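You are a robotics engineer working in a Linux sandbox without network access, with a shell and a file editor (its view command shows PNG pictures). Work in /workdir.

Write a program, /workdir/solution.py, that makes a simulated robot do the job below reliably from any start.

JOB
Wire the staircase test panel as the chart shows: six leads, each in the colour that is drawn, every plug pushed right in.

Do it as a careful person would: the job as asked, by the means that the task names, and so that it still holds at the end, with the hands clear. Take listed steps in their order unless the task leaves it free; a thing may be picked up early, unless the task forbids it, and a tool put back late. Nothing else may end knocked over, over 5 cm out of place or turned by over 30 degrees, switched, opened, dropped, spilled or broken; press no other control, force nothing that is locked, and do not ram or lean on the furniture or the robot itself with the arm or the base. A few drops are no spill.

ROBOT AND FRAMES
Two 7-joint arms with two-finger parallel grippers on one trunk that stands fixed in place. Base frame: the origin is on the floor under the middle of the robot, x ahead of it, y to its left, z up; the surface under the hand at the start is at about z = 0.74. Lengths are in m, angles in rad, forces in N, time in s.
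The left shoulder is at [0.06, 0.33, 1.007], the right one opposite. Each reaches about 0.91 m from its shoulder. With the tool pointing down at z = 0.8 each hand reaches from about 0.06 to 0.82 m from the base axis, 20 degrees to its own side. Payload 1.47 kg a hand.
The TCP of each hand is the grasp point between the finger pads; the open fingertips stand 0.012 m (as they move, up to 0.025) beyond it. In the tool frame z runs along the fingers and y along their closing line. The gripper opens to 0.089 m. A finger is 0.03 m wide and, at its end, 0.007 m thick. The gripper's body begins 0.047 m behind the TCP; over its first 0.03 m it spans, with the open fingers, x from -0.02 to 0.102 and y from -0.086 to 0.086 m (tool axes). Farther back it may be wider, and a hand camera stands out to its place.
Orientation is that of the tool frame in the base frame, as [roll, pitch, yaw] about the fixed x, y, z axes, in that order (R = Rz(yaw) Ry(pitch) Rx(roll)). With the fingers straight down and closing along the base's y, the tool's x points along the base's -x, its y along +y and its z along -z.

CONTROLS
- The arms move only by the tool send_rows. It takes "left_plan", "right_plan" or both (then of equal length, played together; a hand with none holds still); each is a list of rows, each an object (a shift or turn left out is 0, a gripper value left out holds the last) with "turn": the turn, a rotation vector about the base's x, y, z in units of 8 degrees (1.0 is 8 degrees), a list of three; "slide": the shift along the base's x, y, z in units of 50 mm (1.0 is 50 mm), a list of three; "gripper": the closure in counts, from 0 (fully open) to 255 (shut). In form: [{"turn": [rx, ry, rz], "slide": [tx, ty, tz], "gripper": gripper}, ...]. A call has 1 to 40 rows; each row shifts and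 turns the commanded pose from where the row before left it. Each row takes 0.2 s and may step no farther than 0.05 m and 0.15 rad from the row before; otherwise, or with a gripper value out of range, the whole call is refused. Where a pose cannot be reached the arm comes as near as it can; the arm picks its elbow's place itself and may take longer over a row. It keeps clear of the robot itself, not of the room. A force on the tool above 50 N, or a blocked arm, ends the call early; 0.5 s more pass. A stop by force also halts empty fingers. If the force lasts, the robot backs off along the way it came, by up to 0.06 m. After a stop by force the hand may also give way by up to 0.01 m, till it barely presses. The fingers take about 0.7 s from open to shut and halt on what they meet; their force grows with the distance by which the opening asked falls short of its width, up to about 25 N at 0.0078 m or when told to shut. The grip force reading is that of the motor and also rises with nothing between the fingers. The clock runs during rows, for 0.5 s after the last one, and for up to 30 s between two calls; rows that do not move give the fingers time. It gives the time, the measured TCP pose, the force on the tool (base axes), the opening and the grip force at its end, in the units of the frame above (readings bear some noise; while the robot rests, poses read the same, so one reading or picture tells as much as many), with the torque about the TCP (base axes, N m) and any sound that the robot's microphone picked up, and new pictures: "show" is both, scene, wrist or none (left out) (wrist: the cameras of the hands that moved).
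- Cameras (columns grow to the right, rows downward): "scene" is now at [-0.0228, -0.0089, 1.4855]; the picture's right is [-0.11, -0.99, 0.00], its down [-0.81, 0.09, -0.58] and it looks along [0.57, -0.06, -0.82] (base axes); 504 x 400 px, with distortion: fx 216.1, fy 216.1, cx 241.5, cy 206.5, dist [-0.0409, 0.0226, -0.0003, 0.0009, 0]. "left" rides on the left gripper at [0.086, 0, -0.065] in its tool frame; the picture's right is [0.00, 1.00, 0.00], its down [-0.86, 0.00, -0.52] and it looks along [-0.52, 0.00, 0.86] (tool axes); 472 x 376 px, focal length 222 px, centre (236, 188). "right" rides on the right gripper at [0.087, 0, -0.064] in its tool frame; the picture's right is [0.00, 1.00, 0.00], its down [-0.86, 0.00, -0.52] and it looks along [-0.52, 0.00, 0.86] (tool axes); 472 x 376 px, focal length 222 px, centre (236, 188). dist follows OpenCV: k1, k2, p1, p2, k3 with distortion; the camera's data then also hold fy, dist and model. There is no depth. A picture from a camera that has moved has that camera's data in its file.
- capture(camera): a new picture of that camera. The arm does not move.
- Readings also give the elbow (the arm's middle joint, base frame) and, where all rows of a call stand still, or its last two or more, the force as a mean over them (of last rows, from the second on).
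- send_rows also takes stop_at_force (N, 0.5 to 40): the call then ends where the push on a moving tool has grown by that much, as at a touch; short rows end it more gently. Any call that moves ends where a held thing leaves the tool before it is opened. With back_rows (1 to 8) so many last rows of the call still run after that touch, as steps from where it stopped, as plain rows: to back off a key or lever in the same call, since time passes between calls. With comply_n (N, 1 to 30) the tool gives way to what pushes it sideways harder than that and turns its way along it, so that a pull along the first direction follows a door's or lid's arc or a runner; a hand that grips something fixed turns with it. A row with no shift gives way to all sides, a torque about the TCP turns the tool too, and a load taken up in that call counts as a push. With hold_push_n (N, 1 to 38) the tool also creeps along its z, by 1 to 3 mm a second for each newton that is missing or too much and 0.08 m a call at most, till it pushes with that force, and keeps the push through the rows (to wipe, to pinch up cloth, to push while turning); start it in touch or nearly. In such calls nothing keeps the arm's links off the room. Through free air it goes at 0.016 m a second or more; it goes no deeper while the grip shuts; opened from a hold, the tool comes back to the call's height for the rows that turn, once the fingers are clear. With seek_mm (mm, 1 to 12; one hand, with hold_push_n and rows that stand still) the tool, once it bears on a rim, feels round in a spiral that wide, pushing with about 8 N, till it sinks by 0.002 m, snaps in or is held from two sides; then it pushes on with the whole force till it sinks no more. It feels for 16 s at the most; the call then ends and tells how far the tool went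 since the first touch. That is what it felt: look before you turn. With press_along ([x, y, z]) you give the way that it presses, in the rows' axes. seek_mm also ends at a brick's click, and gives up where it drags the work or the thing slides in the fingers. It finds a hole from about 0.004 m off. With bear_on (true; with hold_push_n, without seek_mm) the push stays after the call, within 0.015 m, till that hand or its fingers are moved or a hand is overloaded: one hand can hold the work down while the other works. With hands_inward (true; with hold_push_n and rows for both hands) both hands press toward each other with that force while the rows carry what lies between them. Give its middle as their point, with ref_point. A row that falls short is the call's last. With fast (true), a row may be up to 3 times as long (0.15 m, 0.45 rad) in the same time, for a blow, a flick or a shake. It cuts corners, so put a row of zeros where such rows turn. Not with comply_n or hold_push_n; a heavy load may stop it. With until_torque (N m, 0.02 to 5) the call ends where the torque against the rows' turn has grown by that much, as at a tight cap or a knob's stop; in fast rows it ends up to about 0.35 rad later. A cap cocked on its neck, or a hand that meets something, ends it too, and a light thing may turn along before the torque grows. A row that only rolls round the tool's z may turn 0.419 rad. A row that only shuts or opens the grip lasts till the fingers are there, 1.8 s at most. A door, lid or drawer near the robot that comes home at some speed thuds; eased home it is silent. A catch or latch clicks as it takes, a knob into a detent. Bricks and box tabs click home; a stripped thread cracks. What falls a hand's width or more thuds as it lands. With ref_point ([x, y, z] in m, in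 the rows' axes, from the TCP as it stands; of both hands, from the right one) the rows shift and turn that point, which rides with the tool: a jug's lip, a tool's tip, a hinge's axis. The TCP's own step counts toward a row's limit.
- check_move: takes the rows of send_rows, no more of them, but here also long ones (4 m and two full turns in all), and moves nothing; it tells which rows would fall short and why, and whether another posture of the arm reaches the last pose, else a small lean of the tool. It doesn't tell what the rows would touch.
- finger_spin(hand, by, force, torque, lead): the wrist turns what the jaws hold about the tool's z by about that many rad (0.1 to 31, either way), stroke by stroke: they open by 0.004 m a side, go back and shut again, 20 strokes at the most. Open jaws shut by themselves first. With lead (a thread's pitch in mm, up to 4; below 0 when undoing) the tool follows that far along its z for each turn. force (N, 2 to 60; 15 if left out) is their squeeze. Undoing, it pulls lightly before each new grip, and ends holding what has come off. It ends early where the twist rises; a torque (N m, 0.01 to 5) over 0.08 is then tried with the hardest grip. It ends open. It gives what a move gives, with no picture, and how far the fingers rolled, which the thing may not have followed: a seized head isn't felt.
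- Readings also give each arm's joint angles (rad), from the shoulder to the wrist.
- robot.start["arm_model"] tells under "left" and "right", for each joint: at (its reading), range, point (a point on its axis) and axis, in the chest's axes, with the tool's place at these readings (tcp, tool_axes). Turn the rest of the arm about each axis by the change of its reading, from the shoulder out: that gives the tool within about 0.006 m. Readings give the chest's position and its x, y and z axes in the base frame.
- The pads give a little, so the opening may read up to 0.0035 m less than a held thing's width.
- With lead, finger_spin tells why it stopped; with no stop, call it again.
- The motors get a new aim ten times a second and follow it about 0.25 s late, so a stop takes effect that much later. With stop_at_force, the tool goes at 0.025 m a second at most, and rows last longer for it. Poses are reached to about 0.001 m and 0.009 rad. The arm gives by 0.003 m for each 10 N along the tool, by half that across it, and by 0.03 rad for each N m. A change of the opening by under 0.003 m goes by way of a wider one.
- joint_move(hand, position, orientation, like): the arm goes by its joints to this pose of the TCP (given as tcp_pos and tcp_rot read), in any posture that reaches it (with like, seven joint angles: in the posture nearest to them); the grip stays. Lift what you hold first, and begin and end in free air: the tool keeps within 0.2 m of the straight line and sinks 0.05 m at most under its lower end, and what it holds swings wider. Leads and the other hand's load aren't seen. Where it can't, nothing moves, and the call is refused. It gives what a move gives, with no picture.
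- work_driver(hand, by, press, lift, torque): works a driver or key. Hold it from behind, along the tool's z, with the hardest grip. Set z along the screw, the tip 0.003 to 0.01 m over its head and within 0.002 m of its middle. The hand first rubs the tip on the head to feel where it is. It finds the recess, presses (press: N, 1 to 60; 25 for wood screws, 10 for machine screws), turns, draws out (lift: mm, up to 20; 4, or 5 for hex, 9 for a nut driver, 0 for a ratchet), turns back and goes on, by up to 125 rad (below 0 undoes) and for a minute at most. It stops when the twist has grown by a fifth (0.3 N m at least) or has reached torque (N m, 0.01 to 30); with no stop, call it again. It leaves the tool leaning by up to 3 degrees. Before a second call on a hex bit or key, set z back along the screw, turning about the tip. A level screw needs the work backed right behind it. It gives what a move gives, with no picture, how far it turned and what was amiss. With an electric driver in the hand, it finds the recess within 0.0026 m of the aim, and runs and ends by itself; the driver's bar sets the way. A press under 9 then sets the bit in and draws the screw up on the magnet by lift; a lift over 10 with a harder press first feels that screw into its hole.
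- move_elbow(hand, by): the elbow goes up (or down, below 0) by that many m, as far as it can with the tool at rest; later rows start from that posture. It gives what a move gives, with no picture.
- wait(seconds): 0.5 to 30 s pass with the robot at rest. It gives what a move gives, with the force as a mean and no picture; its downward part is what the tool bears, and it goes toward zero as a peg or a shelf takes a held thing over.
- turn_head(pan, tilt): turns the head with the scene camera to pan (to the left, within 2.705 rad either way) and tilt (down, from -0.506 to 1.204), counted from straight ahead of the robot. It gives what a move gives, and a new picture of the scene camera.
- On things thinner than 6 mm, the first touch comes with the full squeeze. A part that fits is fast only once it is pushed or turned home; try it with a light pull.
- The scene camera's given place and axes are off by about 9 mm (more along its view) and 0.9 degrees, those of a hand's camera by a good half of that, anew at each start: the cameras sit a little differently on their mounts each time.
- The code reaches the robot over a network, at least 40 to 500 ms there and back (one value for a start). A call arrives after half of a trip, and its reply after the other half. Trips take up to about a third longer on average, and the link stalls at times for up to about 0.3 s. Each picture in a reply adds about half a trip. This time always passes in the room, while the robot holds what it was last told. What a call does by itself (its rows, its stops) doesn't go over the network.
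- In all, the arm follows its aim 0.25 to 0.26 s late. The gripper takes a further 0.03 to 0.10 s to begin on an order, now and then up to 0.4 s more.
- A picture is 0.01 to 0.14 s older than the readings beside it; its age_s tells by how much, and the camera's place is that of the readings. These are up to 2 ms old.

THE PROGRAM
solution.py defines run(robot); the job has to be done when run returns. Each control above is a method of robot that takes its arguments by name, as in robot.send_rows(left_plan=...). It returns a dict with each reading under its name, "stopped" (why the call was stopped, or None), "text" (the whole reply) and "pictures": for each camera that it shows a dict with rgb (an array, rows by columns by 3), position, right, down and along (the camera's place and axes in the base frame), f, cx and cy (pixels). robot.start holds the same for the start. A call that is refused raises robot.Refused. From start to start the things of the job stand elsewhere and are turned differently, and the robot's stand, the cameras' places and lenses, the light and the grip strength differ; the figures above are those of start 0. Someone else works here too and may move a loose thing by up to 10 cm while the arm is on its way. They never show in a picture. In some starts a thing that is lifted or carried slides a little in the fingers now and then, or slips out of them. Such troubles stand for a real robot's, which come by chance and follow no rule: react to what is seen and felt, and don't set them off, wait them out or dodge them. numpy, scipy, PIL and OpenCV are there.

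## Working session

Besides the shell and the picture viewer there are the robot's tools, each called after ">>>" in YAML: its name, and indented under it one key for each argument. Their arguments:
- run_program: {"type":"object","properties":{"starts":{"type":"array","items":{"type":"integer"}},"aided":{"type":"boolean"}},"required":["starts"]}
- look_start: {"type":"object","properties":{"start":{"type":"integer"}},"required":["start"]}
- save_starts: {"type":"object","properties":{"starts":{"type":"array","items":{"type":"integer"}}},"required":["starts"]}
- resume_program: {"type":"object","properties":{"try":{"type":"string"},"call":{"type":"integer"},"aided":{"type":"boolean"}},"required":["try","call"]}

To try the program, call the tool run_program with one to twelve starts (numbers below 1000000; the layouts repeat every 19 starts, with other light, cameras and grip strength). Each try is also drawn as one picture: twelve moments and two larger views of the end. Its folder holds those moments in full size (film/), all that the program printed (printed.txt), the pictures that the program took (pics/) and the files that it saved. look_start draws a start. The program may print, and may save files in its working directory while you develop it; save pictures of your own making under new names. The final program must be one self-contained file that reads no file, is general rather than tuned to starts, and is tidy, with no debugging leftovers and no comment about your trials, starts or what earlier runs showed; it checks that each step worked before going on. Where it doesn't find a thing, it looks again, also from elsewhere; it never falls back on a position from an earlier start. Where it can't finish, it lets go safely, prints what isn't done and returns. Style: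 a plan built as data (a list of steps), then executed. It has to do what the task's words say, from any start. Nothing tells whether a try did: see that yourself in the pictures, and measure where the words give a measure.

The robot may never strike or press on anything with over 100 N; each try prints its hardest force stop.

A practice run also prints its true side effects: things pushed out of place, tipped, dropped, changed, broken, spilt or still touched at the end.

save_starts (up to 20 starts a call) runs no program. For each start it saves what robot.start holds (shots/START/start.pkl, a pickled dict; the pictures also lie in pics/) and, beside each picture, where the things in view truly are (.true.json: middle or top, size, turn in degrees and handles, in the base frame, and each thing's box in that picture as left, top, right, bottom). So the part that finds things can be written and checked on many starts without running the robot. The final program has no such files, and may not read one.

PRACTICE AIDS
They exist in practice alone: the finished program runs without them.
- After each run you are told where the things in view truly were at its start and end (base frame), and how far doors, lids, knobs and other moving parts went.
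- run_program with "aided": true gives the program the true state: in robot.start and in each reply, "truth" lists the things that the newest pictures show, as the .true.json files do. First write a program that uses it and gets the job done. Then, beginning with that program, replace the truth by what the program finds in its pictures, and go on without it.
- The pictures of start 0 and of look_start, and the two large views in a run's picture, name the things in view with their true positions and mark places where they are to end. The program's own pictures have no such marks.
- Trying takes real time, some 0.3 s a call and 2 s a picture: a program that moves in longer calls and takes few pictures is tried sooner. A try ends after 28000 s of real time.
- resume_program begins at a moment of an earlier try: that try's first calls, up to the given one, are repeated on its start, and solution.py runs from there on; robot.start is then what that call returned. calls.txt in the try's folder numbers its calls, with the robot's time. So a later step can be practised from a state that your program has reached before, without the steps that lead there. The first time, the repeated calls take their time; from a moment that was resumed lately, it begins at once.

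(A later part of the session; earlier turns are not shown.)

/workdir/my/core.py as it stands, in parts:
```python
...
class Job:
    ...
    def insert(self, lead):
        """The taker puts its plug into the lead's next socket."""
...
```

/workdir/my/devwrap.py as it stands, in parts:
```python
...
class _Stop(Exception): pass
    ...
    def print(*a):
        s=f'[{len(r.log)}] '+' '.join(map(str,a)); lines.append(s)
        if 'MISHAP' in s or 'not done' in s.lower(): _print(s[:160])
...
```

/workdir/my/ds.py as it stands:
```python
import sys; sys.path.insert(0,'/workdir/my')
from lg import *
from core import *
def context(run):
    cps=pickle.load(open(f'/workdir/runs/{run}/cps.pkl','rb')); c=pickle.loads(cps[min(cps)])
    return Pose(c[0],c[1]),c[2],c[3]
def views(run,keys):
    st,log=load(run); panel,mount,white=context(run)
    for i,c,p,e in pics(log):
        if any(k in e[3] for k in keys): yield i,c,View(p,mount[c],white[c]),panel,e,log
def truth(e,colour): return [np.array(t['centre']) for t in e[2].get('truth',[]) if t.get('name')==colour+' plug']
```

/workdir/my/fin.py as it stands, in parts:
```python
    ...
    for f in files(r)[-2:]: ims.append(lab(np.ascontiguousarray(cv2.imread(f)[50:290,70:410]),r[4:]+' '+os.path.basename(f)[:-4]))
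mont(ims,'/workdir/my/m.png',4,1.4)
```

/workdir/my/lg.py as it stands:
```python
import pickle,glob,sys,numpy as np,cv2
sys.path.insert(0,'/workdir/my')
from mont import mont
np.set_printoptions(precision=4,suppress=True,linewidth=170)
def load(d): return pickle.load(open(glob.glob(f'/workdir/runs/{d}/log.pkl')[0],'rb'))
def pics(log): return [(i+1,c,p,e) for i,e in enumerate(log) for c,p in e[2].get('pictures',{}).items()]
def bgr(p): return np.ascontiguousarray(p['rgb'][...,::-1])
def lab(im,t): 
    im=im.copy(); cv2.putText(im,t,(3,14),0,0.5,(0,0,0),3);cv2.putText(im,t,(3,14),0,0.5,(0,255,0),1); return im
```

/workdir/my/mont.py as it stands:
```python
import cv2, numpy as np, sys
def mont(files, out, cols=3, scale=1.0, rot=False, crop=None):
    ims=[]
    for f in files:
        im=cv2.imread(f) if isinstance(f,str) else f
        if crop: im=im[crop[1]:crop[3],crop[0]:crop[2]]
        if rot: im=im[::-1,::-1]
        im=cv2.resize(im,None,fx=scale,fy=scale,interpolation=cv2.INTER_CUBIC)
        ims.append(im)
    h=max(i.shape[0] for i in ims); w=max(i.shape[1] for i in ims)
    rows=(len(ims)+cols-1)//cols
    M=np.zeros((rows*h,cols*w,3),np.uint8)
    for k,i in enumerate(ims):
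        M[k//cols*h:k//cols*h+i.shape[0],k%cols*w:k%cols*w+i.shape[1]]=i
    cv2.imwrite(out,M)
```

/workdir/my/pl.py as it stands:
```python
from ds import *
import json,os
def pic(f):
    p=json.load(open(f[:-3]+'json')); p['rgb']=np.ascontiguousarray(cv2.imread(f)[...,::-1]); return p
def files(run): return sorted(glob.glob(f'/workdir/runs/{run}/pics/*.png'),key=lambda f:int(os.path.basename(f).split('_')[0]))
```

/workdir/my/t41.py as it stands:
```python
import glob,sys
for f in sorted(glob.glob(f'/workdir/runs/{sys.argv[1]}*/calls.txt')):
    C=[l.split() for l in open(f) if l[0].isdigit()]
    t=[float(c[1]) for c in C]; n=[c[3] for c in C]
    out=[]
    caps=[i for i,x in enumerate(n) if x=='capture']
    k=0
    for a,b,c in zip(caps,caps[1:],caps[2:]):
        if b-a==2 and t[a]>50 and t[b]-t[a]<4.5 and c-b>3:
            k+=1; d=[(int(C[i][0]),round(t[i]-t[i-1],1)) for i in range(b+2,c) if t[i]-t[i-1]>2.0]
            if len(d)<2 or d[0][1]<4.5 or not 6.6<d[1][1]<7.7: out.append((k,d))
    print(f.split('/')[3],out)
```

>>> run_program:
  starts: [204497,261460,33765,62874,683282,677184,159454,556403,361904,269148,697385,798265]

```text
start 204497: the program ran to its end; ended at 721 s after 316 calls; force stops 0; side effects: none; picture: runs/028_start204497/film.png
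truly, at the start (base frame, m): red test lead middle [0.538, 0.25, 0.754]; red plug middle [0.393, 0.264, 0.758], turned -90.0 degrees; red plug middle [0.448, 0.23, 0.758], turned -90.0 degrees; red test lead middle [0.539, -0.39, 0.754]; red plug middle [0.394, -0.376, 0.758], turned -90.0 degrees; red plug middle [0.449, -0.41, 0.758], turned -90.0 degrees; yellow test lead middle [0.538, 0.118, 0.754]; yellow plug middle [0.393, 0.132, 0.758], turned -90.0 degrees; yellow plug middle [0.448, 0.098, 0.758], turned -90.0 degrees; yellow test lead middle [0.538, -0.454, 0.754]; yellow plug middle [0.394, -0.44, 0.758], turned -90.0 degrees; yellow plug middle [0.449, -0.474, 0.758], turned -90.0 degrees; blue test lead middle [0.538, 0.184, 0.754]; blue plug middle [0.393, 0.198, 0.758], turned -90.0 degrees; blue plug middle [0.448, 0.164, 0.758], turned -90.0 degrees; black test lead middle [0.539, -0.324, 0.754]
truly, at the end (base frame, m): red test lead middle [0.558, -0.026, 0.841]; red plug middle [0.462, -0.05, 0.804], turned -135.0 degrees; red plug middle [0.512, -0.015, 0.804], turned -91.0 degrees; red test lead middle [0.502, -0.012, 0.872]; red plug middle [0.512, 0.035, 0.804], turned -90.0 degrees; red plug middle [0.447, 0.035, 0.804], turned 45.0 degrees; yellow test lead middle [0.577, -0.175, 0.836]; yellow plug middle [0.512, -0.095, 0.804], turned -164.0 degrees; yellow plug middle [0.512, -0.2, 0.804], turned -91.0 degrees; yellow test lead middle [0.528, -0.162, 0.831]; yellow plug middle [0.462, -0.095, 0.804], turned -90.0 degrees; yellow plug middle [0.462, -0.2, 0.803], turned 28.0 degrees; blue test lead middle [0.498, -0.239, 0.831]; blue plug middle [0.396, -0.244, 0.804], turned 180.0 degrees; blue plug middle [0.461, -0.245, 0.804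], turned -91.0 degrees; black test lead middle [0.458, -0.067, 0.872]

start 261460: the program ran to its end; ended at 790 s after 330 calls; force stops 0; side effects: none; picture: runs/028_start261460/film.png
truly, at the start (base frame, m): red test lead middle [0.488, 0.25, 0.754]; red plug middle [0.343, 0.264, 0.758], turned -90.0 degrees; red plug middle [0.398, 0.23, 0.758], turned -90.0 degrees; red test lead middle [0.489, -0.39, 0.754]; red plug middle [0.344, -0.376, 0.758], turned -90.0 degrees; red plug middle [0.399, -0.41, 0.758], turned -90.0 degrees; yellow test lead middle [0.488, 0.118, 0.754]; yellow plug middle [0.343, 0.132, 0.758], turned -90.0 degrees; yellow plug middle [0.398, 0.098, 0.758], turned -90.0 degrees; yellow test lead middle [0.488, -0.454, 0.754]; yellow plug middle [0.344, -0.44, 0.758], turned -90.0 degrees; yellow plug middle [0.399, -0.474, 0.758], turned -90.0 degrees; blue test lead middle [0.488, 0.183, 0.754]; blue plug middle [0.343, 0.198, 0.758], turned -90.0 degrees; blue plug middle [0.398, 0.164, 0.758], turned -90.0 degrees; black test lead middle [0.489, -0.324, 0.754]
truly, at the end (base frame, m): red test lead middle [0.509, -0.029, 0.836]; red plug middle [0.412, -0.05, 0.804], turned -135.0 degrees; red plug middle [0.462, -0.015, 0.804], turned -90.0 degrees; red test lead middle [0.455, -0.028, 0.859]; red plug middle [0.462, 0.035, 0.804], turned -91.0 degrees; red plug middle [0.397, 0.035, 0.804], turned -5.0 degrees; yellow test lead middle [0.527, -0.173, 0.83]; yellow plug middle [0.462, -0.095, 0.804], turned -135.0 degrees; yellow plug middle [0.462, -0.2, 0.803], turned -90.0 degrees; yellow test lead middle [0.48, -0.172, 0.845]; yellow plug middle [0.412, -0.095, 0.804], turned -90.0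 degrees; yellow plug middle [0.412, -0.2, 0.804], turned -1.0 degrees; blue test lead middle [0.453, -0.24, 0.846]; blue plug middle [0.348, -0.245, 0.804], turned -135.0 degrees; blue plug middle [0.412, -0.245, 0.804], turned -90.0 degrees; black test lead middle [0.415, -0.055, 0.859]

start 33765: the program ran to its end; ended at 682 s after 342 calls; force stops 0; side effects: none; picture: runs/028_start33765/film.png
truly, at the start (base frame, m): red test lead middle [0.638, 0.3, 0.754]; red plug middle [0.493, 0.314, 0.758], turned -90.0 degrees; red plug middle [0.548, 0.28, 0.758], turned -90.0 degrees; red test lead middle [0.639, -0.34, 0.754]; red plug middle [0.494, -0.326, 0.758], turned -90.0 degrees; red plug middle [0.549, -0.36, 0.758], turned -90.0 degrees; yellow test lead middle [0.638, 0.168, 0.754]; yellow plug middle [0.493, 0.182, 0.758], turned -90.0 degrees; yellow plug middle [0.548, 0.148, 0.758], turned -90.0 degrees; yellow test lead middle [0.638, -0.404, 0.754]; yellow plug middle [0.494, -0.39, 0.758], turned -90.0 degrees; yellow plug middle [0.549, -0.424, 0.758], turned -90.0 degrees; blue test lead middle [0.638, 0.234, 0.754]; blue plug middle [0.493, 0.248, 0.758], turned -90.0 degrees; blue plug middle [0.548, 0.214, 0.758], turned -90.0 degrees; black test lead middle [0.639, -0.274, 0.754]
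truly, at the end (base frame, m): red test lead middle [0.654, 0.0, 0.834]; red plug middle [0.562, 0.0, 0.804], turned -160.0 degrees; red plug middle [0.612, 0.035, 0.804], turned -135.0 degrees; red test lead middle [0.605, 0.022, 0.859]; red plug middle [0.612, 0.085, 0.804], turned -90.0 degrees; red plug middle [0.547, 0.085, 0.804], turned -4.0 degrees; yellow test lead middle [0.678, -0.123, 0.831]; yellow plug middle [0.612, -0.045, 0.804], turned -137.0 degrees; yellow plug middle [0.612, -0.15, 0.804], turned -90.0 degrees; yellow test lead middle [0.625, -0.11, 0.831]; yellow plug middle [0.562, -0.045, 0.804], turned -89.0 degrees; yellow plug middle [0.562, -0.15, 0.804], turned 74.0 degrees; blue test lead middle [0.601, -0.185, 0.836]; blue plug middle [0.497, -0.195, 0.804], turned -135.0 degrees; blue plug middle [0.562, -0.195, 0.804], turned -91.0 degrees; black test lead middle [0.565, -0.005, 0.859]
Planning anew after pick (the yellow lead from UP 1 to DOWN 1): the fingers met something on their way down

start 62874: the program ran to its end; ended at 682 s after 321 calls; force stops 0; side effects: none; picture: runs/028_start62874/film.png
truly, at the start (base frame, m): red test lead middle [0.538, 0.3, 0.754]; red plug middle [0.393, 0.314, 0.758], turned -90.0 degrees; red plug middle [0.448, 0.28, 0.758], turned -90.0 degrees; red test lead middle [0.539, -0.34, 0.754]; red plug middle [0.394, -0.326, 0.758], turned -90.0 degrees; red plug middle [0.449, -0.36, 0.758], turned -90.0 degrees; yellow test lead middle [0.538, 0.168, 0.754]; yellow plug middle [0.393, 0.182, 0.758], turned -90.0 degrees; yellow plug middle [0.448, 0.148, 0.758], turned -90.0 degrees; yellow test lead middle [0.538, -0.404, 0.754]; yellow plug middle [0.394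, -0.39, 0.758], turned -90.0 degrees; yellow plug middle [0.449, -0.424, 0.758], turned -90.0 degrees; blue test lead middle [0.538, 0.234, 0.754]; blue plug middle [0.393, 0.248, 0.758], turned -90.0 degrees; blue plug middle [0.448, 0.214, 0.758], turned -90.0 degrees; black test lead middle [0.539, -0.274, 0.754]
truly, at the end (base frame, m): red test lead middle [0.558, 0.032, 0.843]; red plug middle [0.462, 0.0, 0.804], turned -153.0 degrees; red plug middle [0.512, 0.035, 0.804], turned -90.0 degrees; red test lead middle [0.505, 0.022, 0.859]; red plug middle [0.512, 0.085, 0.803], turned -90.0 degrees; red plug middle [0.447, 0.085, 0.804], turned -6.0 degrees; yellow test lead middle [0.576, -0.124, 0.827]; yellow plug middle [0.512, -0.045, 0.803], turned -136.0 degrees; yellow plug middle [0.512, -0.15, 0.803], turned -90.0 degrees; yellow test lead middle [0.53, -0.122, 0.843]; yellow plug middle [0.462, -0.045, 0.803], turned -91.0 degrees; yellow plug middle [0.462, -0.15, 0.803], turned -1.0 degrees; blue test lead middle [0.502, -0.188, 0.846]; blue plug middle [0.397, -0.195, 0.804], turned -176.0 degrees; blue plug middle [0.462, -0.195, 0.804], turned -90.0 degrees; black test lead middle [0.465, -0.006, 0.859]

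start 683282: the program ran to its end; ended at 703 s after 325 calls; force stops 0; side effects: none; picture: runs/028_start683282/film.png
truly, at the start (base frame, m): red test lead middle [0.588, 0.3, 0.754]; red plug middle [0.443, 0.314, 0.758], turned -90.0 degrees; red plug middle [0.498, 0.28, 0.758], turned -90.0 degrees; red test lead middle [0.589, -0.34, 0.754]; red plug middle [0.444, -0.326, 0.758], turned -90.0 degrees; red plug middle [0.499, -0.36, 0.758], turned -90.0 degrees; yellow test lead middle [0.588, 0.168, 0.754]; yellow plug middle [0.443, 0.182, 0.758], turned -90.0 degrees; yellow plug middle [0.498, 0.148, 0.758], turned -90.0 degrees; yellow test lead middle [0.588, -0.404, 0.754]; yellow plug middle [0.444, -0.39, 0.758], turned -90.0 degrees; yellow plug middle [0.499, -0.424, 0.758], turned -90.0 degrees; blue test lead middle [0.588, 0.234, 0.754]; blue plug middle [0.443, 0.248, 0.758], turned -90.0 degrees; blue plug middle [0.498, 0.214, 0.758], turned -90.0 degrees; black test lead middle [0.589, -0.274, 0.754]
truly, at the end (base frame, m): red test lead middle [0.608, 0.022, 0.839]; red plug middle [0.512, 0.0, 0.804], turned -138.0 degrees; red plug middle [0.562, 0.035, 0.804], turned -90.0 degrees; red test lead middle [0.553, 0.039, 0.873]; red plug middle [0.562, 0.085, 0.804], turned -90.0 degrees; red plug middle [0.497, 0.085, 0.804], turned 41.0 degrees; yellow test lead middle [0.628, -0.123, 0.829]; yellow plug middle [0.562, -0.045, 0.804], turned -136.0 degrees; yellow plug middle [0.562, -0.15, 0.804], turned -91.0 degrees; yellow test lead middle [0.58, -0.118, 0.855]; yellow plug middle [0.512, -0.045, 0.804], turned -90.0 degrees; yellow plug middle [0.512, -0.15, 0.803], turned 27.0 degrees; blue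 test lead middle [0.553, -0.189, 0.853]; blue plug middle [0.448, -0.195, 0.804], turned -136.0 degrees; blue plug middle [0.512, -0.195, 0.803], turned -90.0 degrees; black test lead middle [0.509, -0.017, 0.873]

start 677184: the program ran to its end; ended at 648 s after 326 calls; force stops 0; side effects: none; picture: runs/028_start677184/film.png
truly, at the start (base frame, m): red test lead middle [0.538, 0.25, 0.754]; red plug middle [0.393, 0.264, 0.758], turned -90.0 degrees; red plug middle [0.448, 0.23, 0.758], turned -90.0 degrees; red test lead middle [0.539, -0.39, 0.754]; red plug middle [0.394, -0.376, 0.758], turned -90.0 degrees; red plug middle [0.449, -0.41, 0.758], turned -90.0 degrees; yellow test lead middle [0.538, 0.118, 0.754]; yellow plug middle [0.393, 0.132, 0.758], turned -90.0 degrees; yellow plug middle [0.448, 0.098, 0.758], turned -90.0 degrees; yellow test lead middle [0.538, -0.454, 0.754]; yellow plug middle [0.394, -0.44, 0.758], turned -90.0 degrees; yellow plug middle [0.449, -0.474, 0.758], turned -90.0 degrees; blue test lead middle [0.538, 0.184, 0.754]; blue plug middle [0.393, 0.198, 0.758], turned -90.0 degrees; blue plug middle [0.448, 0.164, 0.758], turned -90.0 degrees; black test lead middle [0.539, -0.324, 0.754]
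truly, at the end (base frame, m): red test lead middle [0.558, -0.026, 0.838]; red plug middle [0.462, -0.049, 0.803], turned -134.0 degrees; red plug middle [0.512, -0.014, 0.804], turned -91.0 degrees; red test lead middle [0.506, -0.009, 0.873]; red plug middle [0.512, 0.036, 0.804], turned -90.0 degrees; red plug middle [0.447, 0.036, 0.804], turned 44.0 degrees; yellow test lead middle [0.577, -0.174, 0.832]; yellow plug middle [0.512, -0.094, 0.804], turned -136.0 degrees; yellow plug middle [0.511, -0.199, 0.803], turned -91.0 degrees; yellow test lead middle [0.528, -0.161, 0.831]; yellow plug middle [0.462, -0.094, 0.804], turned -91.0 degrees; yellow plug middle [0.461, -0.199, 0.804], turned 28.0 degrees; blue test lead middle [0.499, -0.235, 0.835]; blue plug middle [0.396, -0.244, 0.804], turned -152.0 degrees; blue plug middle [0.461, -0.244, 0.804], turned -90.0 degrees; black test lead middle [0.459, -0.066, 0.871]
Planning anew after insert (the black lead from N to LAMP N): the plug did not go home in LAMP N

start 159454: the program ran to its end; ended at 647 s after 327 calls; force stops 0; side effects: none; picture: runs/028_start159454/film.png
truly, at the start (base frame, m): red test lead middle [0.488, 0.25, 0.754]; red plug middle [0.343, 0.264, 0.758], turned -90.0 degrees; red plug middle [0.398, 0.23, 0.758], turned -90.0 degrees; red test lead middle [0.489, -0.39, 0.754]; red plug middle [0.344, -0.376, 0.758], turned -90.0 degrees; red plug middle [0.399, -0.41, 0.758], turned -90.0 degrees; yellow test lead middle [0.488, 0.118, 0.754]; yellow plug middle [0.343, 0.132, 0.758], turned -90.0 degrees; yellow plug middle [0.398, 0.098, 0.758], turned -90.0 degrees; yellow test lead middle [0.488, -0.454, 0.754]; yellow plug middle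 [0.344, -0.44, 0.758], turned -90.0 degrees; yellow plug middle [0.399, -0.474, 0.758], turned -90.0 degrees; blue test lead middle [0.488, 0.183, 0.754]; blue plug middle [0.343, 0.198, 0.758], turned -90.0 degrees; blue plug middle [0.398, 0.164, 0.758], turned -90.0 degrees; black test lead middle [0.489, -0.324, 0.754]
truly, at the end (base frame, m): red test lead middle [0.508, -0.024, 0.838]; red plug middle [0.412, -0.05, 0.804], turned -134.0 degrees; red plug middle [0.462, -0.015, 0.804], turned -90.0 degrees; red test lead middle [0.455, -0.027, 0.86]; red plug middle [0.462, 0.035, 0.804], turned -90.0 degrees; red plug middle [0.397, 0.035, 0.804], turned -1.0 degrees; yellow test lead middle [0.527, -0.173, 0.828]; yellow plug middle [0.462, -0.095, 0.804], turned -139.0 degrees; yellow plug middle [0.462, -0.2, 0.804], turned -91.0 degrees; yellow test lead middle [0.48, -0.171, 0.845]; yellow plug middle [0.412, -0.095, 0.804], turned -90.0 degrees; yellow plug middle [0.412, -0.2, 0.804], turned 0.0 degrees; blue test lead middle [0.452, -0.238, 0.848]; blue plug middle [0.347, -0.245, 0.804], turned -135.0 degrees; blue plug middle [0.412, -0.245, 0.804], turned -89.0 degrees; black test lead middle [0.415, -0.055, 0.86]

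start 556403: the program ran to its end; ended at 675 s after 318 calls; force stops 0; side effects: none; picture: runs/028_start556403/film.png
truly, at the start (base frame, m): red test lead middle [0.638, 0.3, 0.754]; red plug middle [0.493, 0.314, 0.758], turned -90.0 degrees; red plug middle [0.548, 0.28, 0.758], turned -90.0 degrees; red test lead middle [0.639, -0.34, 0.754]; red plug middle [0.494, -0.326, 0.758], turned -90.0 degrees; red plug middle [0.549, -0.36, 0.758], turned -90.0 degrees; yellow test lead middle [0.638, 0.168, 0.754]; yellow plug middle [0.493, 0.182, 0.758], turned -90.0 degrees; yellow plug middle [0.548, 0.148, 0.758], turned -90.0 degrees; yellow test lead middle [0.638, -0.404, 0.754]; yellow plug middle [0.494, -0.39, 0.758], turned -90.0 degrees; yellow plug middle [0.549, -0.424, 0.758], turned -90.0 degrees; blue test lead middle [0.638, 0.234, 0.754]; blue plug middle [0.493, 0.248, 0.758], turned -90.0 degrees; blue plug middle [0.548, 0.214, 0.758], turned -90.0 degrees; black test lead middle [0.639, -0.274, 0.754]
truly, at the end (base frame, m): red test lead middle [0.653, -0.001, 0.836]; red plug middle [0.562, 0.0, 0.804], turned -163.0 degrees; red plug middle [0.612, 0.035, 0.804], turned -135.0 degrees; red test lead middle [0.606, 0.039, 0.889]; red plug middle [0.612, 0.085, 0.804], turned -90.0 degrees; red plug middle [0.547, 0.085, 0.804], turned -8.0 degrees; yellow test lead middle [0.677, -0.125, 0.831]; yellow plug middle [0.612, -0.045, 0.804], turned -140.0 degrees; yellow plug middle [0.612, -0.15, 0.803], turned -91.0 degrees; yellow test lead middle [0.625, -0.108, 0.831]; yellow plug middle [0.562, -0.045, 0.803], turned -90.0 degrees; yellow plug middle [0.562, -0.15, 0.804], turned 74.0 degrees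; blue test lead middle [0.601, -0.18, 0.856]; blue plug middle [0.497, -0.195, 0.804], turned -135.0 degrees; blue plug middle [0.562, -0.195, 0.803], turned -90.0 degrees; black test lead middle [0.564, -0.018, 0.854]

start 361904: the program ran to its end; ended at 681 s after 316 calls; force stops 0; side effects: none; picture: runs/028_start361904/film.png
truly, at the start (base frame, m): red test lead middle [0.538, 0.3, 0.754]; red plug middle [0.393, 0.314, 0.758], turned -90.0 degrees; red plug middle [0.448, 0.28, 0.758], turned -90.0 degrees; red test lead middle [0.539, -0.34, 0.754]; red plug middle [0.394, -0.326, 0.758], turned -90.0 degrees; red plug middle [0.449, -0.36, 0.758], turned -90.0 degrees; yellow test lead middle [0.538, 0.168, 0.754]; yellow plug middle [0.393, 0.182, 0.758], turned -90.0 degrees; yellow plug middle [0.448, 0.148, 0.758], turned -90.0 degrees; yellow test lead middle [0.538, -0.404, 0.754]; yellow plug middle [0.394, -0.39, 0.758], turned -90.0 degrees; yellow plug middle [0.449, -0.424, 0.758], turned -90.0 degrees; blue test lead middle [0.538, 0.234, 0.754]; blue plug middle [0.393, 0.248, 0.758], turned -90.0 degrees; blue plug middle [0.448, 0.214, 0.758], turned -90.0 degrees; black test lead middle [0.539, -0.274, 0.754]
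truly, at the end (base frame, m): red test lead middle [0.558, 0.025, 0.838]; red plug middle [0.462, 0.0, 0.804], turned -135.0 degrees; red plug middle [0.512, 0.035, 0.804], turned -90.0 degrees; red test lead middle [0.502, 0.021, 0.86]; red plug middle [0.512, 0.085, 0.804], turned -90.0 degrees; red plug middle [0.447, 0.085, 0.804], turned -4.0 degrees; yellow test lead middle [0.577, -0.122, 0.828]; yellow plug middle [0.512, -0.045, 0.804], turned -136.0 degrees; yellow plug middle [0.512, -0.15, 0.804], turned -91.0 degrees; yellow test lead middle [0.53, -0.122, 0.842]; yellow plug middle [0.462, -0.045, 0.804], turned -93.0 degrees; yellow plug middle [0.462, -0.15, 0.804], turned -2.0 degrees; blue test lead middle [0.502, -0.188, 0.845]; blue plug middle [0.398, -0.195, 0.804], turned -135.0 degrees; blue plug middle [0.462, -0.195, 0.804], turned -91.0 degrees; black test lead middle [0.465, -0.006, 0.859]

start 269148: the program ran to its end; ended at 693 s after 318 calls; force stops 0; side effects: none; picture: runs/028_start269148/film.png
truly, at the start (base frame, m): red test lead middle [0.538, 0.3, 0.754]; red plug middle [0.393, 0.314, 0.758], turned -90.0 degrees; red plug middle [0.448, 0.28, 0.758], turned -90.0 degrees; red test lead middle [0.539, -0.34, 0.754]; red plug middle [0.394, -0.326, 0.758], turned -90.0 degrees; red plug middle [0.449, -0.36, 0.758], turned -90.0 degrees; yellow test lead middle [0.538, 0.168, 0.754]; yellow plug middle [0.393, 0.182, 0.758], turned -90.0 degrees; yellow plug middle [0.448, 0.148, 0.758], turned -90.0 degrees; yellow test lead middle [0.538, -0.404, 0.754]; yellow plug middle [0.394, -0.39, 0.758], turned -90.0 degrees; yellow plug middle [0.449, -0.424, 0.758], turned -90.0 degrees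; blue test lead middle [0.538, 0.234, 0.754]; blue plug middle [0.393, 0.248, 0.758], turned -90.0 degrees; blue plug middle [0.448, 0.214, 0.758], turned -90.0 degrees; black test lead middle [0.539, -0.274, 0.754]
truly, at the end (base frame, m): red test lead middle [0.558, 0.026, 0.841]; red plug middle [0.462, 0.0, 0.804], turned -174.0 degrees; red plug middle [0.512, 0.035, 0.804], turned -91.0 degrees; red test lead middle [0.503, 0.022, 0.861]; red plug middle [0.512, 0.085, 0.803], turned -91.0 degrees; red plug middle [0.447, 0.085, 0.804], turned 0.0 degrees; yellow test lead middle [0.577, -0.122, 0.827]; yellow plug middle [0.512, -0.045, 0.804], turned -139.0 degrees; yellow plug middle [0.512, -0.15, 0.804], turned -89.0 degrees; yellow test lead middle [0.531, -0.121, 0.845]; yellow plug middle [0.462, -0.045, 0.804], turned -90.0 degrees; yellow plug middle [0.462, -0.15, 0.804], turned -4.0 degrees; blue test lead middle [0.503, -0.187, 0.847]; blue plug middle [0.398, -0.195, 0.804], turned -135.0 degrees; blue plug middle [0.462, -0.195, 0.804], turned -90.0 degrees; black test lead middle [0.465, -0.006, 0.86]

start 697385: the program ran to its end; ended at 686 s after 328 calls; force stops 0; side effects: none; picture: runs/028_start697385/film.png
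truly, at the start (base frame, m): red test lead middle [0.588, 0.3, 0.754]; red plug middle [0.443, 0.314, 0.758], turned -90.0 degrees; red plug middle [0.498, 0.28, 0.758], turned -90.0 degrees; red test lead middle [0.589, -0.34, 0.754]; red plug middle [0.444, -0.326, 0.758], turned -90.0 degrees; red plug middle [0.499, -0.36, 0.758], turned -90.0 degrees; yellow test lead middle [0.588, 0.168, 0.754]; yellow plug middle [0.443, 0.182, 0.758], turned -90.0 degrees; yellow plug middle [0.498, 0.148, 0.758], turned -90.0 degrees; yellow test lead middle [0.588, -0.404, 0.754]; yellow plug middle [0.444, -0.39, 0.758], turned -90.0 degrees; yellow plug middle [0.499, -0.424, 0.758], turned -90.0 degrees; blue test lead middle [0.588, 0.234, 0.754]; blue plug middle [0.443, 0.248, 0.758], turned -90.0 degrees; blue plug middle [0.498, 0.214, 0.758], turned -90.0 degrees; black test lead middle [0.589, -0.274, 0.754]
truly, at the end (base frame, m): red test lead middle [0.607, 0.026, 0.843]; red plug middle [0.512, 0.0, 0.804], turned -159.0 degrees; red plug middle [0.562, 0.035, 0.804], turned -89.0 degrees; red test lead middle [0.555, 0.038, 0.872]; red plug middle [0.562, 0.085, 0.803], turned -89.0 degrees; red plug middle [0.497, 0.085, 0.804], turned 31.0 degrees; yellow test lead middle [0.628, -0.124, 0.834]; yellow plug middle [0.562, -0.045, 0.804], turned -137.0 degrees; yellow plug middle [0.562, -0.15, 0.804], turned -90.0 degrees; yellow test lead middle [0.578, -0.112, 0.83]; yellow plug middle [0.512, -0.045, 0.804], turned -89.0 degrees; yellow plug middle [0.512, -0.15, 0.804], turned 29.0 degrees; blue test lead middle [0.551, -0.188, 0.838]; blue plug middle [0.447, -0.195, 0.804], turned -136.0 degrees; blue plug middle [0.512, -0.195, 0.804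], turned -90.0 degrees; black test lead middle [0.509, -0.017, 0.873]

start 798265: the program ran to its end; ended at 631 s after 325 calls; force stops 0; side effects: none; picture: runs/028_start798265/film.png
truly, at the start (base frame, m): red test lead middle [0.588, 0.3, 0.754]; red plug middle [0.444, 0.314, 0.758], turned -90.0 degrees; red plug middle [0.499, 0.28, 0.758], turned -90.0 degrees; red test lead middle [0.588, -0.34, 0.754]; red plug middle [0.444, -0.326, 0.758], turned -90.0 degrees; red plug middle [0.499, -0.36, 0.758], turned -90.0 degrees; yellow test lead middle [0.588, 0.167, 0.754]; yellow plug middle [0.444, 0.182, 0.758], turned -90.0 degrees; yellow plug middle [0.499, 0.148, 0.758], turned -90.0 degrees; yellow test lead middle [0.588, -0.405, 0.754]; yellow plug middle [0.444, -0.39, 0.758], turned -90.0 degrees; yellow plug middle [0.499, -0.424, 0.758], turned -90.0 degrees; blue test lead middle [0.588, 0.233, 0.754]; blue plug middle [0.444, 0.248, 0.758], turned -90.0 degrees; blue plug middle [0.499, 0.214, 0.758], turned -90.0 degrees; black test lead middle [0.589, -0.274, 0.754]
truly, at the end (base frame, m): red test lead middle [0.608, 0.025, 0.839]; red plug middle [0.512, 0.0, 0.803], turned -134.0 degrees; red plug middle [0.562, 0.035, 0.803], turned -90.0 degrees; red test lead middle [0.552, 0.038, 0.873]; red plug middle [0.562, 0.085, 0.804], turned -90.0 degrees; red plug middle [0.497, 0.085, 0.804], turned 44.0 degrees; yellow test lead middle [0.628, -0.123, 0.832]; yellow plug middle [0.562, -0.045, 0.804], turned -153.0 degrees; yellow plug middle [0.562, -0.15, 0.804], turned -90.0 degrees; yellow test lead middle [0.58, -0.118, 0.859]; yellow plug middle [0.512, -0.045, 0.804], turned -91.0 degrees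; yellow plug middle [0.512, -0.15, 0.804], turned 29.0 degrees; blue test lead middle [0.551, -0.183, 0.858]; blue plug middle [0.447, -0.195, 0.804], turned -134.0 degrees; blue plug middle [0.512, -0.195, 0.804], turned -90.0 degrees; black test lead middle [0.508, -0.017, 0.873]
```

```bash
cd /workdir/my && cat > fin2.py <<'E'
# black plugs in the last left picture of each run
from lg import *
from pl import files
import os
ims=[]
for pre in sys.argv[1:]:
    for r in sorted(os.path.basename(d) for d in glob.glob(f'/workdir/runs/{pre}*')):
        f=files(r)[-2]; ims.append(lab(np.ascontiguousarray(cv2.imread(f)[125:275,50:310]),r.replace('_start',' ')))
mont(ims,'/workdir/my/m.png',4,1.7)
E
python fin2.py 028 025; python - <<'E'
import sys; sys.path.insert(0,'/workdir/my')
from lg import *
ims=[lab(np.ascontiguousarray(cv2.imread(f)[400:600,994:1246]),f.split('/')[3][9:]) for f in sorted(glob.glob('/workdir/runs/028*/film.png'))+sorted(glob.glob('/workdir/runs/025*/film.png'))]
mont(ims,'/workdir/my/m2.png',6,1.1)
E
python t41.py 028 | cut -c1-900 >/dev/null; python - <<'E'
import glob
for f in sorted(glob.glob('/workdir/runs/028*/calls.txt')):
    C=[l.split() for l in open(f) if l[0].isdigit()]
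    t=[float(c[1]) for c in C]; n=[c[3] for c in C]; out=[]; k=0
    caps=[i for i,x in enumerate(n) if x=='capture']
    for a,b,c in zip(caps,caps[1:],caps[2:]):
        if b-a==2 and t[a]>50 and t[b]-t[a]<4.5 and c-b>3:
            k+=1; d=[round(t[i]-t[i-1],1) for i in range(b+2,c)]
            if not any(6.5<x<7.8 for x in d[-4:]): out.append((k,d))
    print(f.split('/')[3],out)
E
```

```text
028_start159454 []
028_start204497 [(1, [5.1, 2.4, 1.6, 7.8, 1.8])]
028_start261460 []
028_start269148 []
028_start33765 []
028_start361904 []
028_start556403 [(8, [5.1, 2.3, 1.5, 5.2, 1.5, 10.6, 2.7])]
028_start62874 []
028_start677184 [(10, [6.3, 3.0, 2.2, 1.4, 0.8, 2.2, 2.2])]
028_start683282 []
028_start697385 []
028_start798265 []
```

View /workdir/my/m.png

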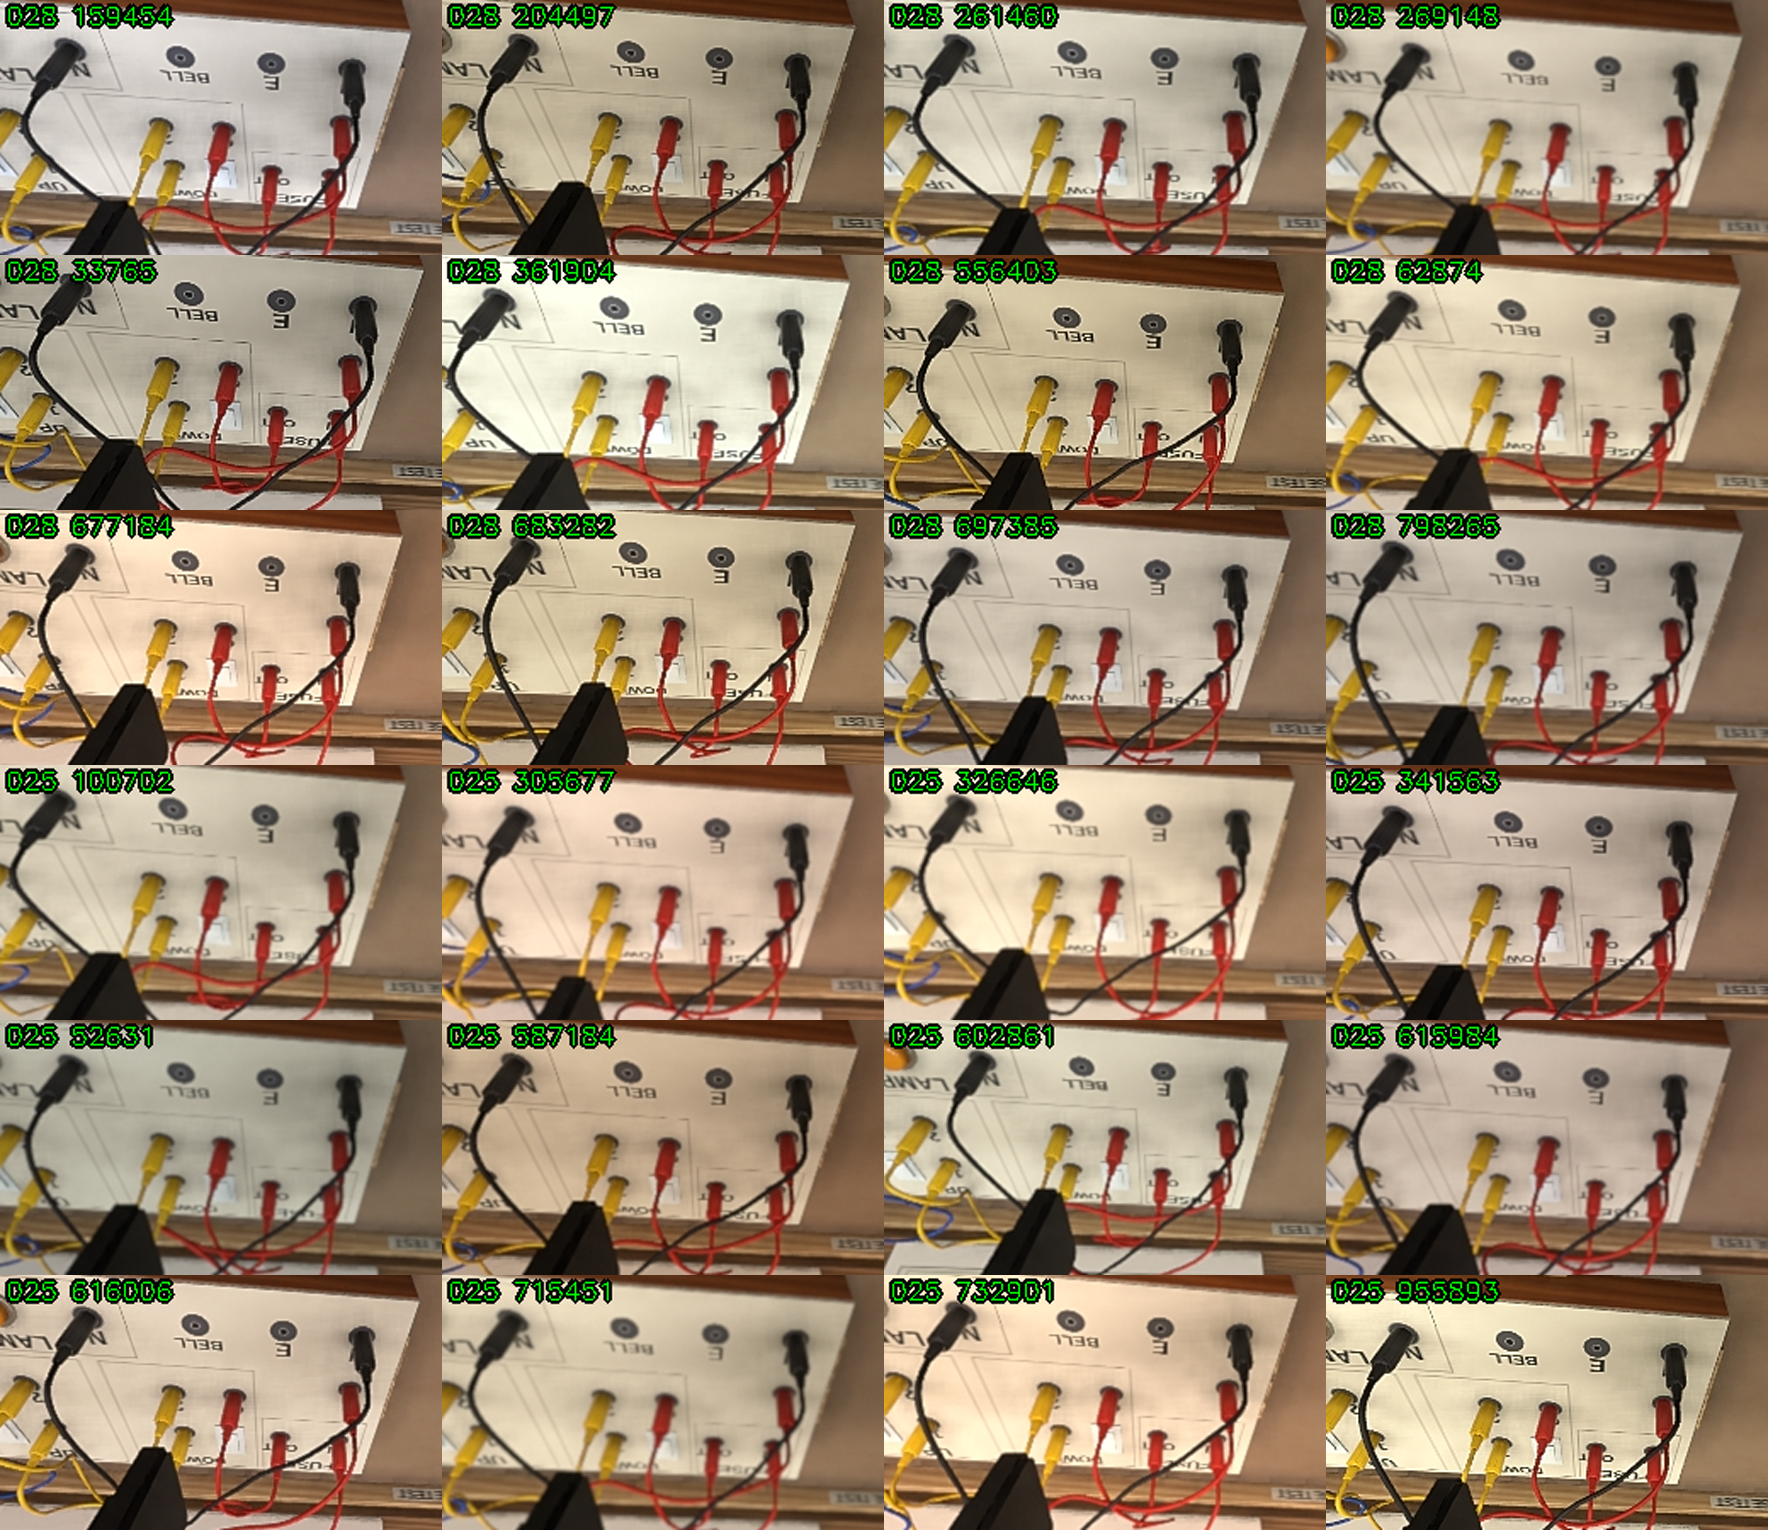

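View /workdir/my/m2.png

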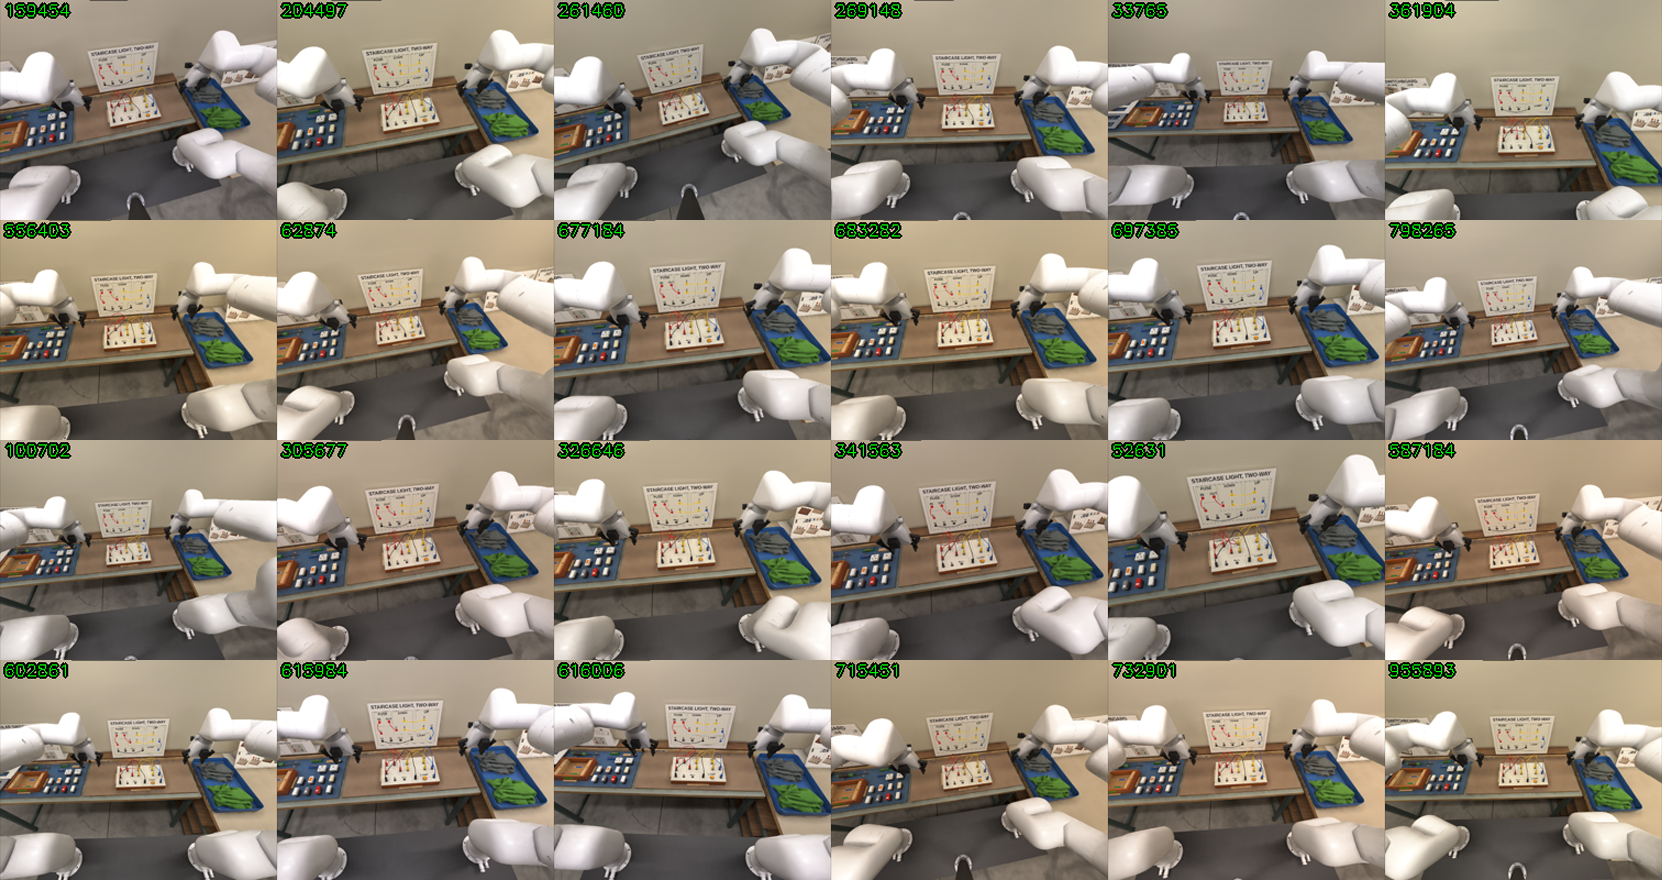

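```bash
cd /workdir && cmp solution.py runs/028_start798265/solution.py && echo same; grep -nE "open\(|pickle|truth|_checkpoint|import |print\(" solution.py; grep -nE "^\s*#|  # " solution.py | cut -c1-130; cat runs/028*/printed.txt
```

```text
same
8:import copy
9:import itertools
10:from dataclasses import dataclass, field
12:import cv2
13:import numpy as np
14:from scipy.optimize import least_squares
15:from scipy.spatial.transform import Rotation
1280:                print(f"Planning anew after {step}: {mishap}")
1353:        print(f"Giving up: {reason}")
1356:        print("Not done:", item)
22:# The panel, in its own frame: origin in the middle of its face, x to the back, y to the left.
35:FITTINGS = [(-0.070, -0.085), (0.050, -0.137), (0.050, 0.049)]  # the lamp and the two switches
38:# A plug, measured along its axis from the middle of its body.
44:# The gripper, in the tool frame.
51:# The arm.
54:BARRED_FACING = 142  # degrees to its own side, which the wrist cannot turn a camera through
65:# ---------------------------------------------------------------- geometry
105:# ---------------------------------------------------------------- pictures
248:# ---------------------------------------------------------------- colours and the chart
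320:# ---------------------------------------------------------------- finding plugs
356:# The parts of a plug that may be in view: their outline, and the pin's share in the match.
522:# ---------------------------------------------------------------- the arms
693:# ---------------------------------------------------------------- the job
695:# How a plug is held, in the tool frame: across the fingertips (cable toward the camera or away
696:# from it) as it comes off the mat, or along the fingers as it goes into a socket.
700:# Where a plug can be. A loose plug that the giver cannot pick up is astray; a seated plug that
701:# does not look right in is proud.
704:# For each state of a lead's two plugs, the next action and the state that it leads to.
786:    # ------------------------------------------------------------ places and moves
849:    # ------------------------------------------------------------ looking round
931:        # The slack of each lead falls to the back, so the panel is wired from the back to the front.
966:        # A plug snaps into its seat and pops out of it.
982:    # ------------------------------------------------------------ picking up and laying down
1130:    # ------------------------------------------------------------ passing and plugging in
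1253:    # ------------------------------------------------------------ the plan
Planning anew after pick (the yellow lead from UP 1 to DOWN 1): the fingers met something on their way down
Planning anew after insert (the black lead from N to LAMP N): the plug did not go home in LAMP N
```

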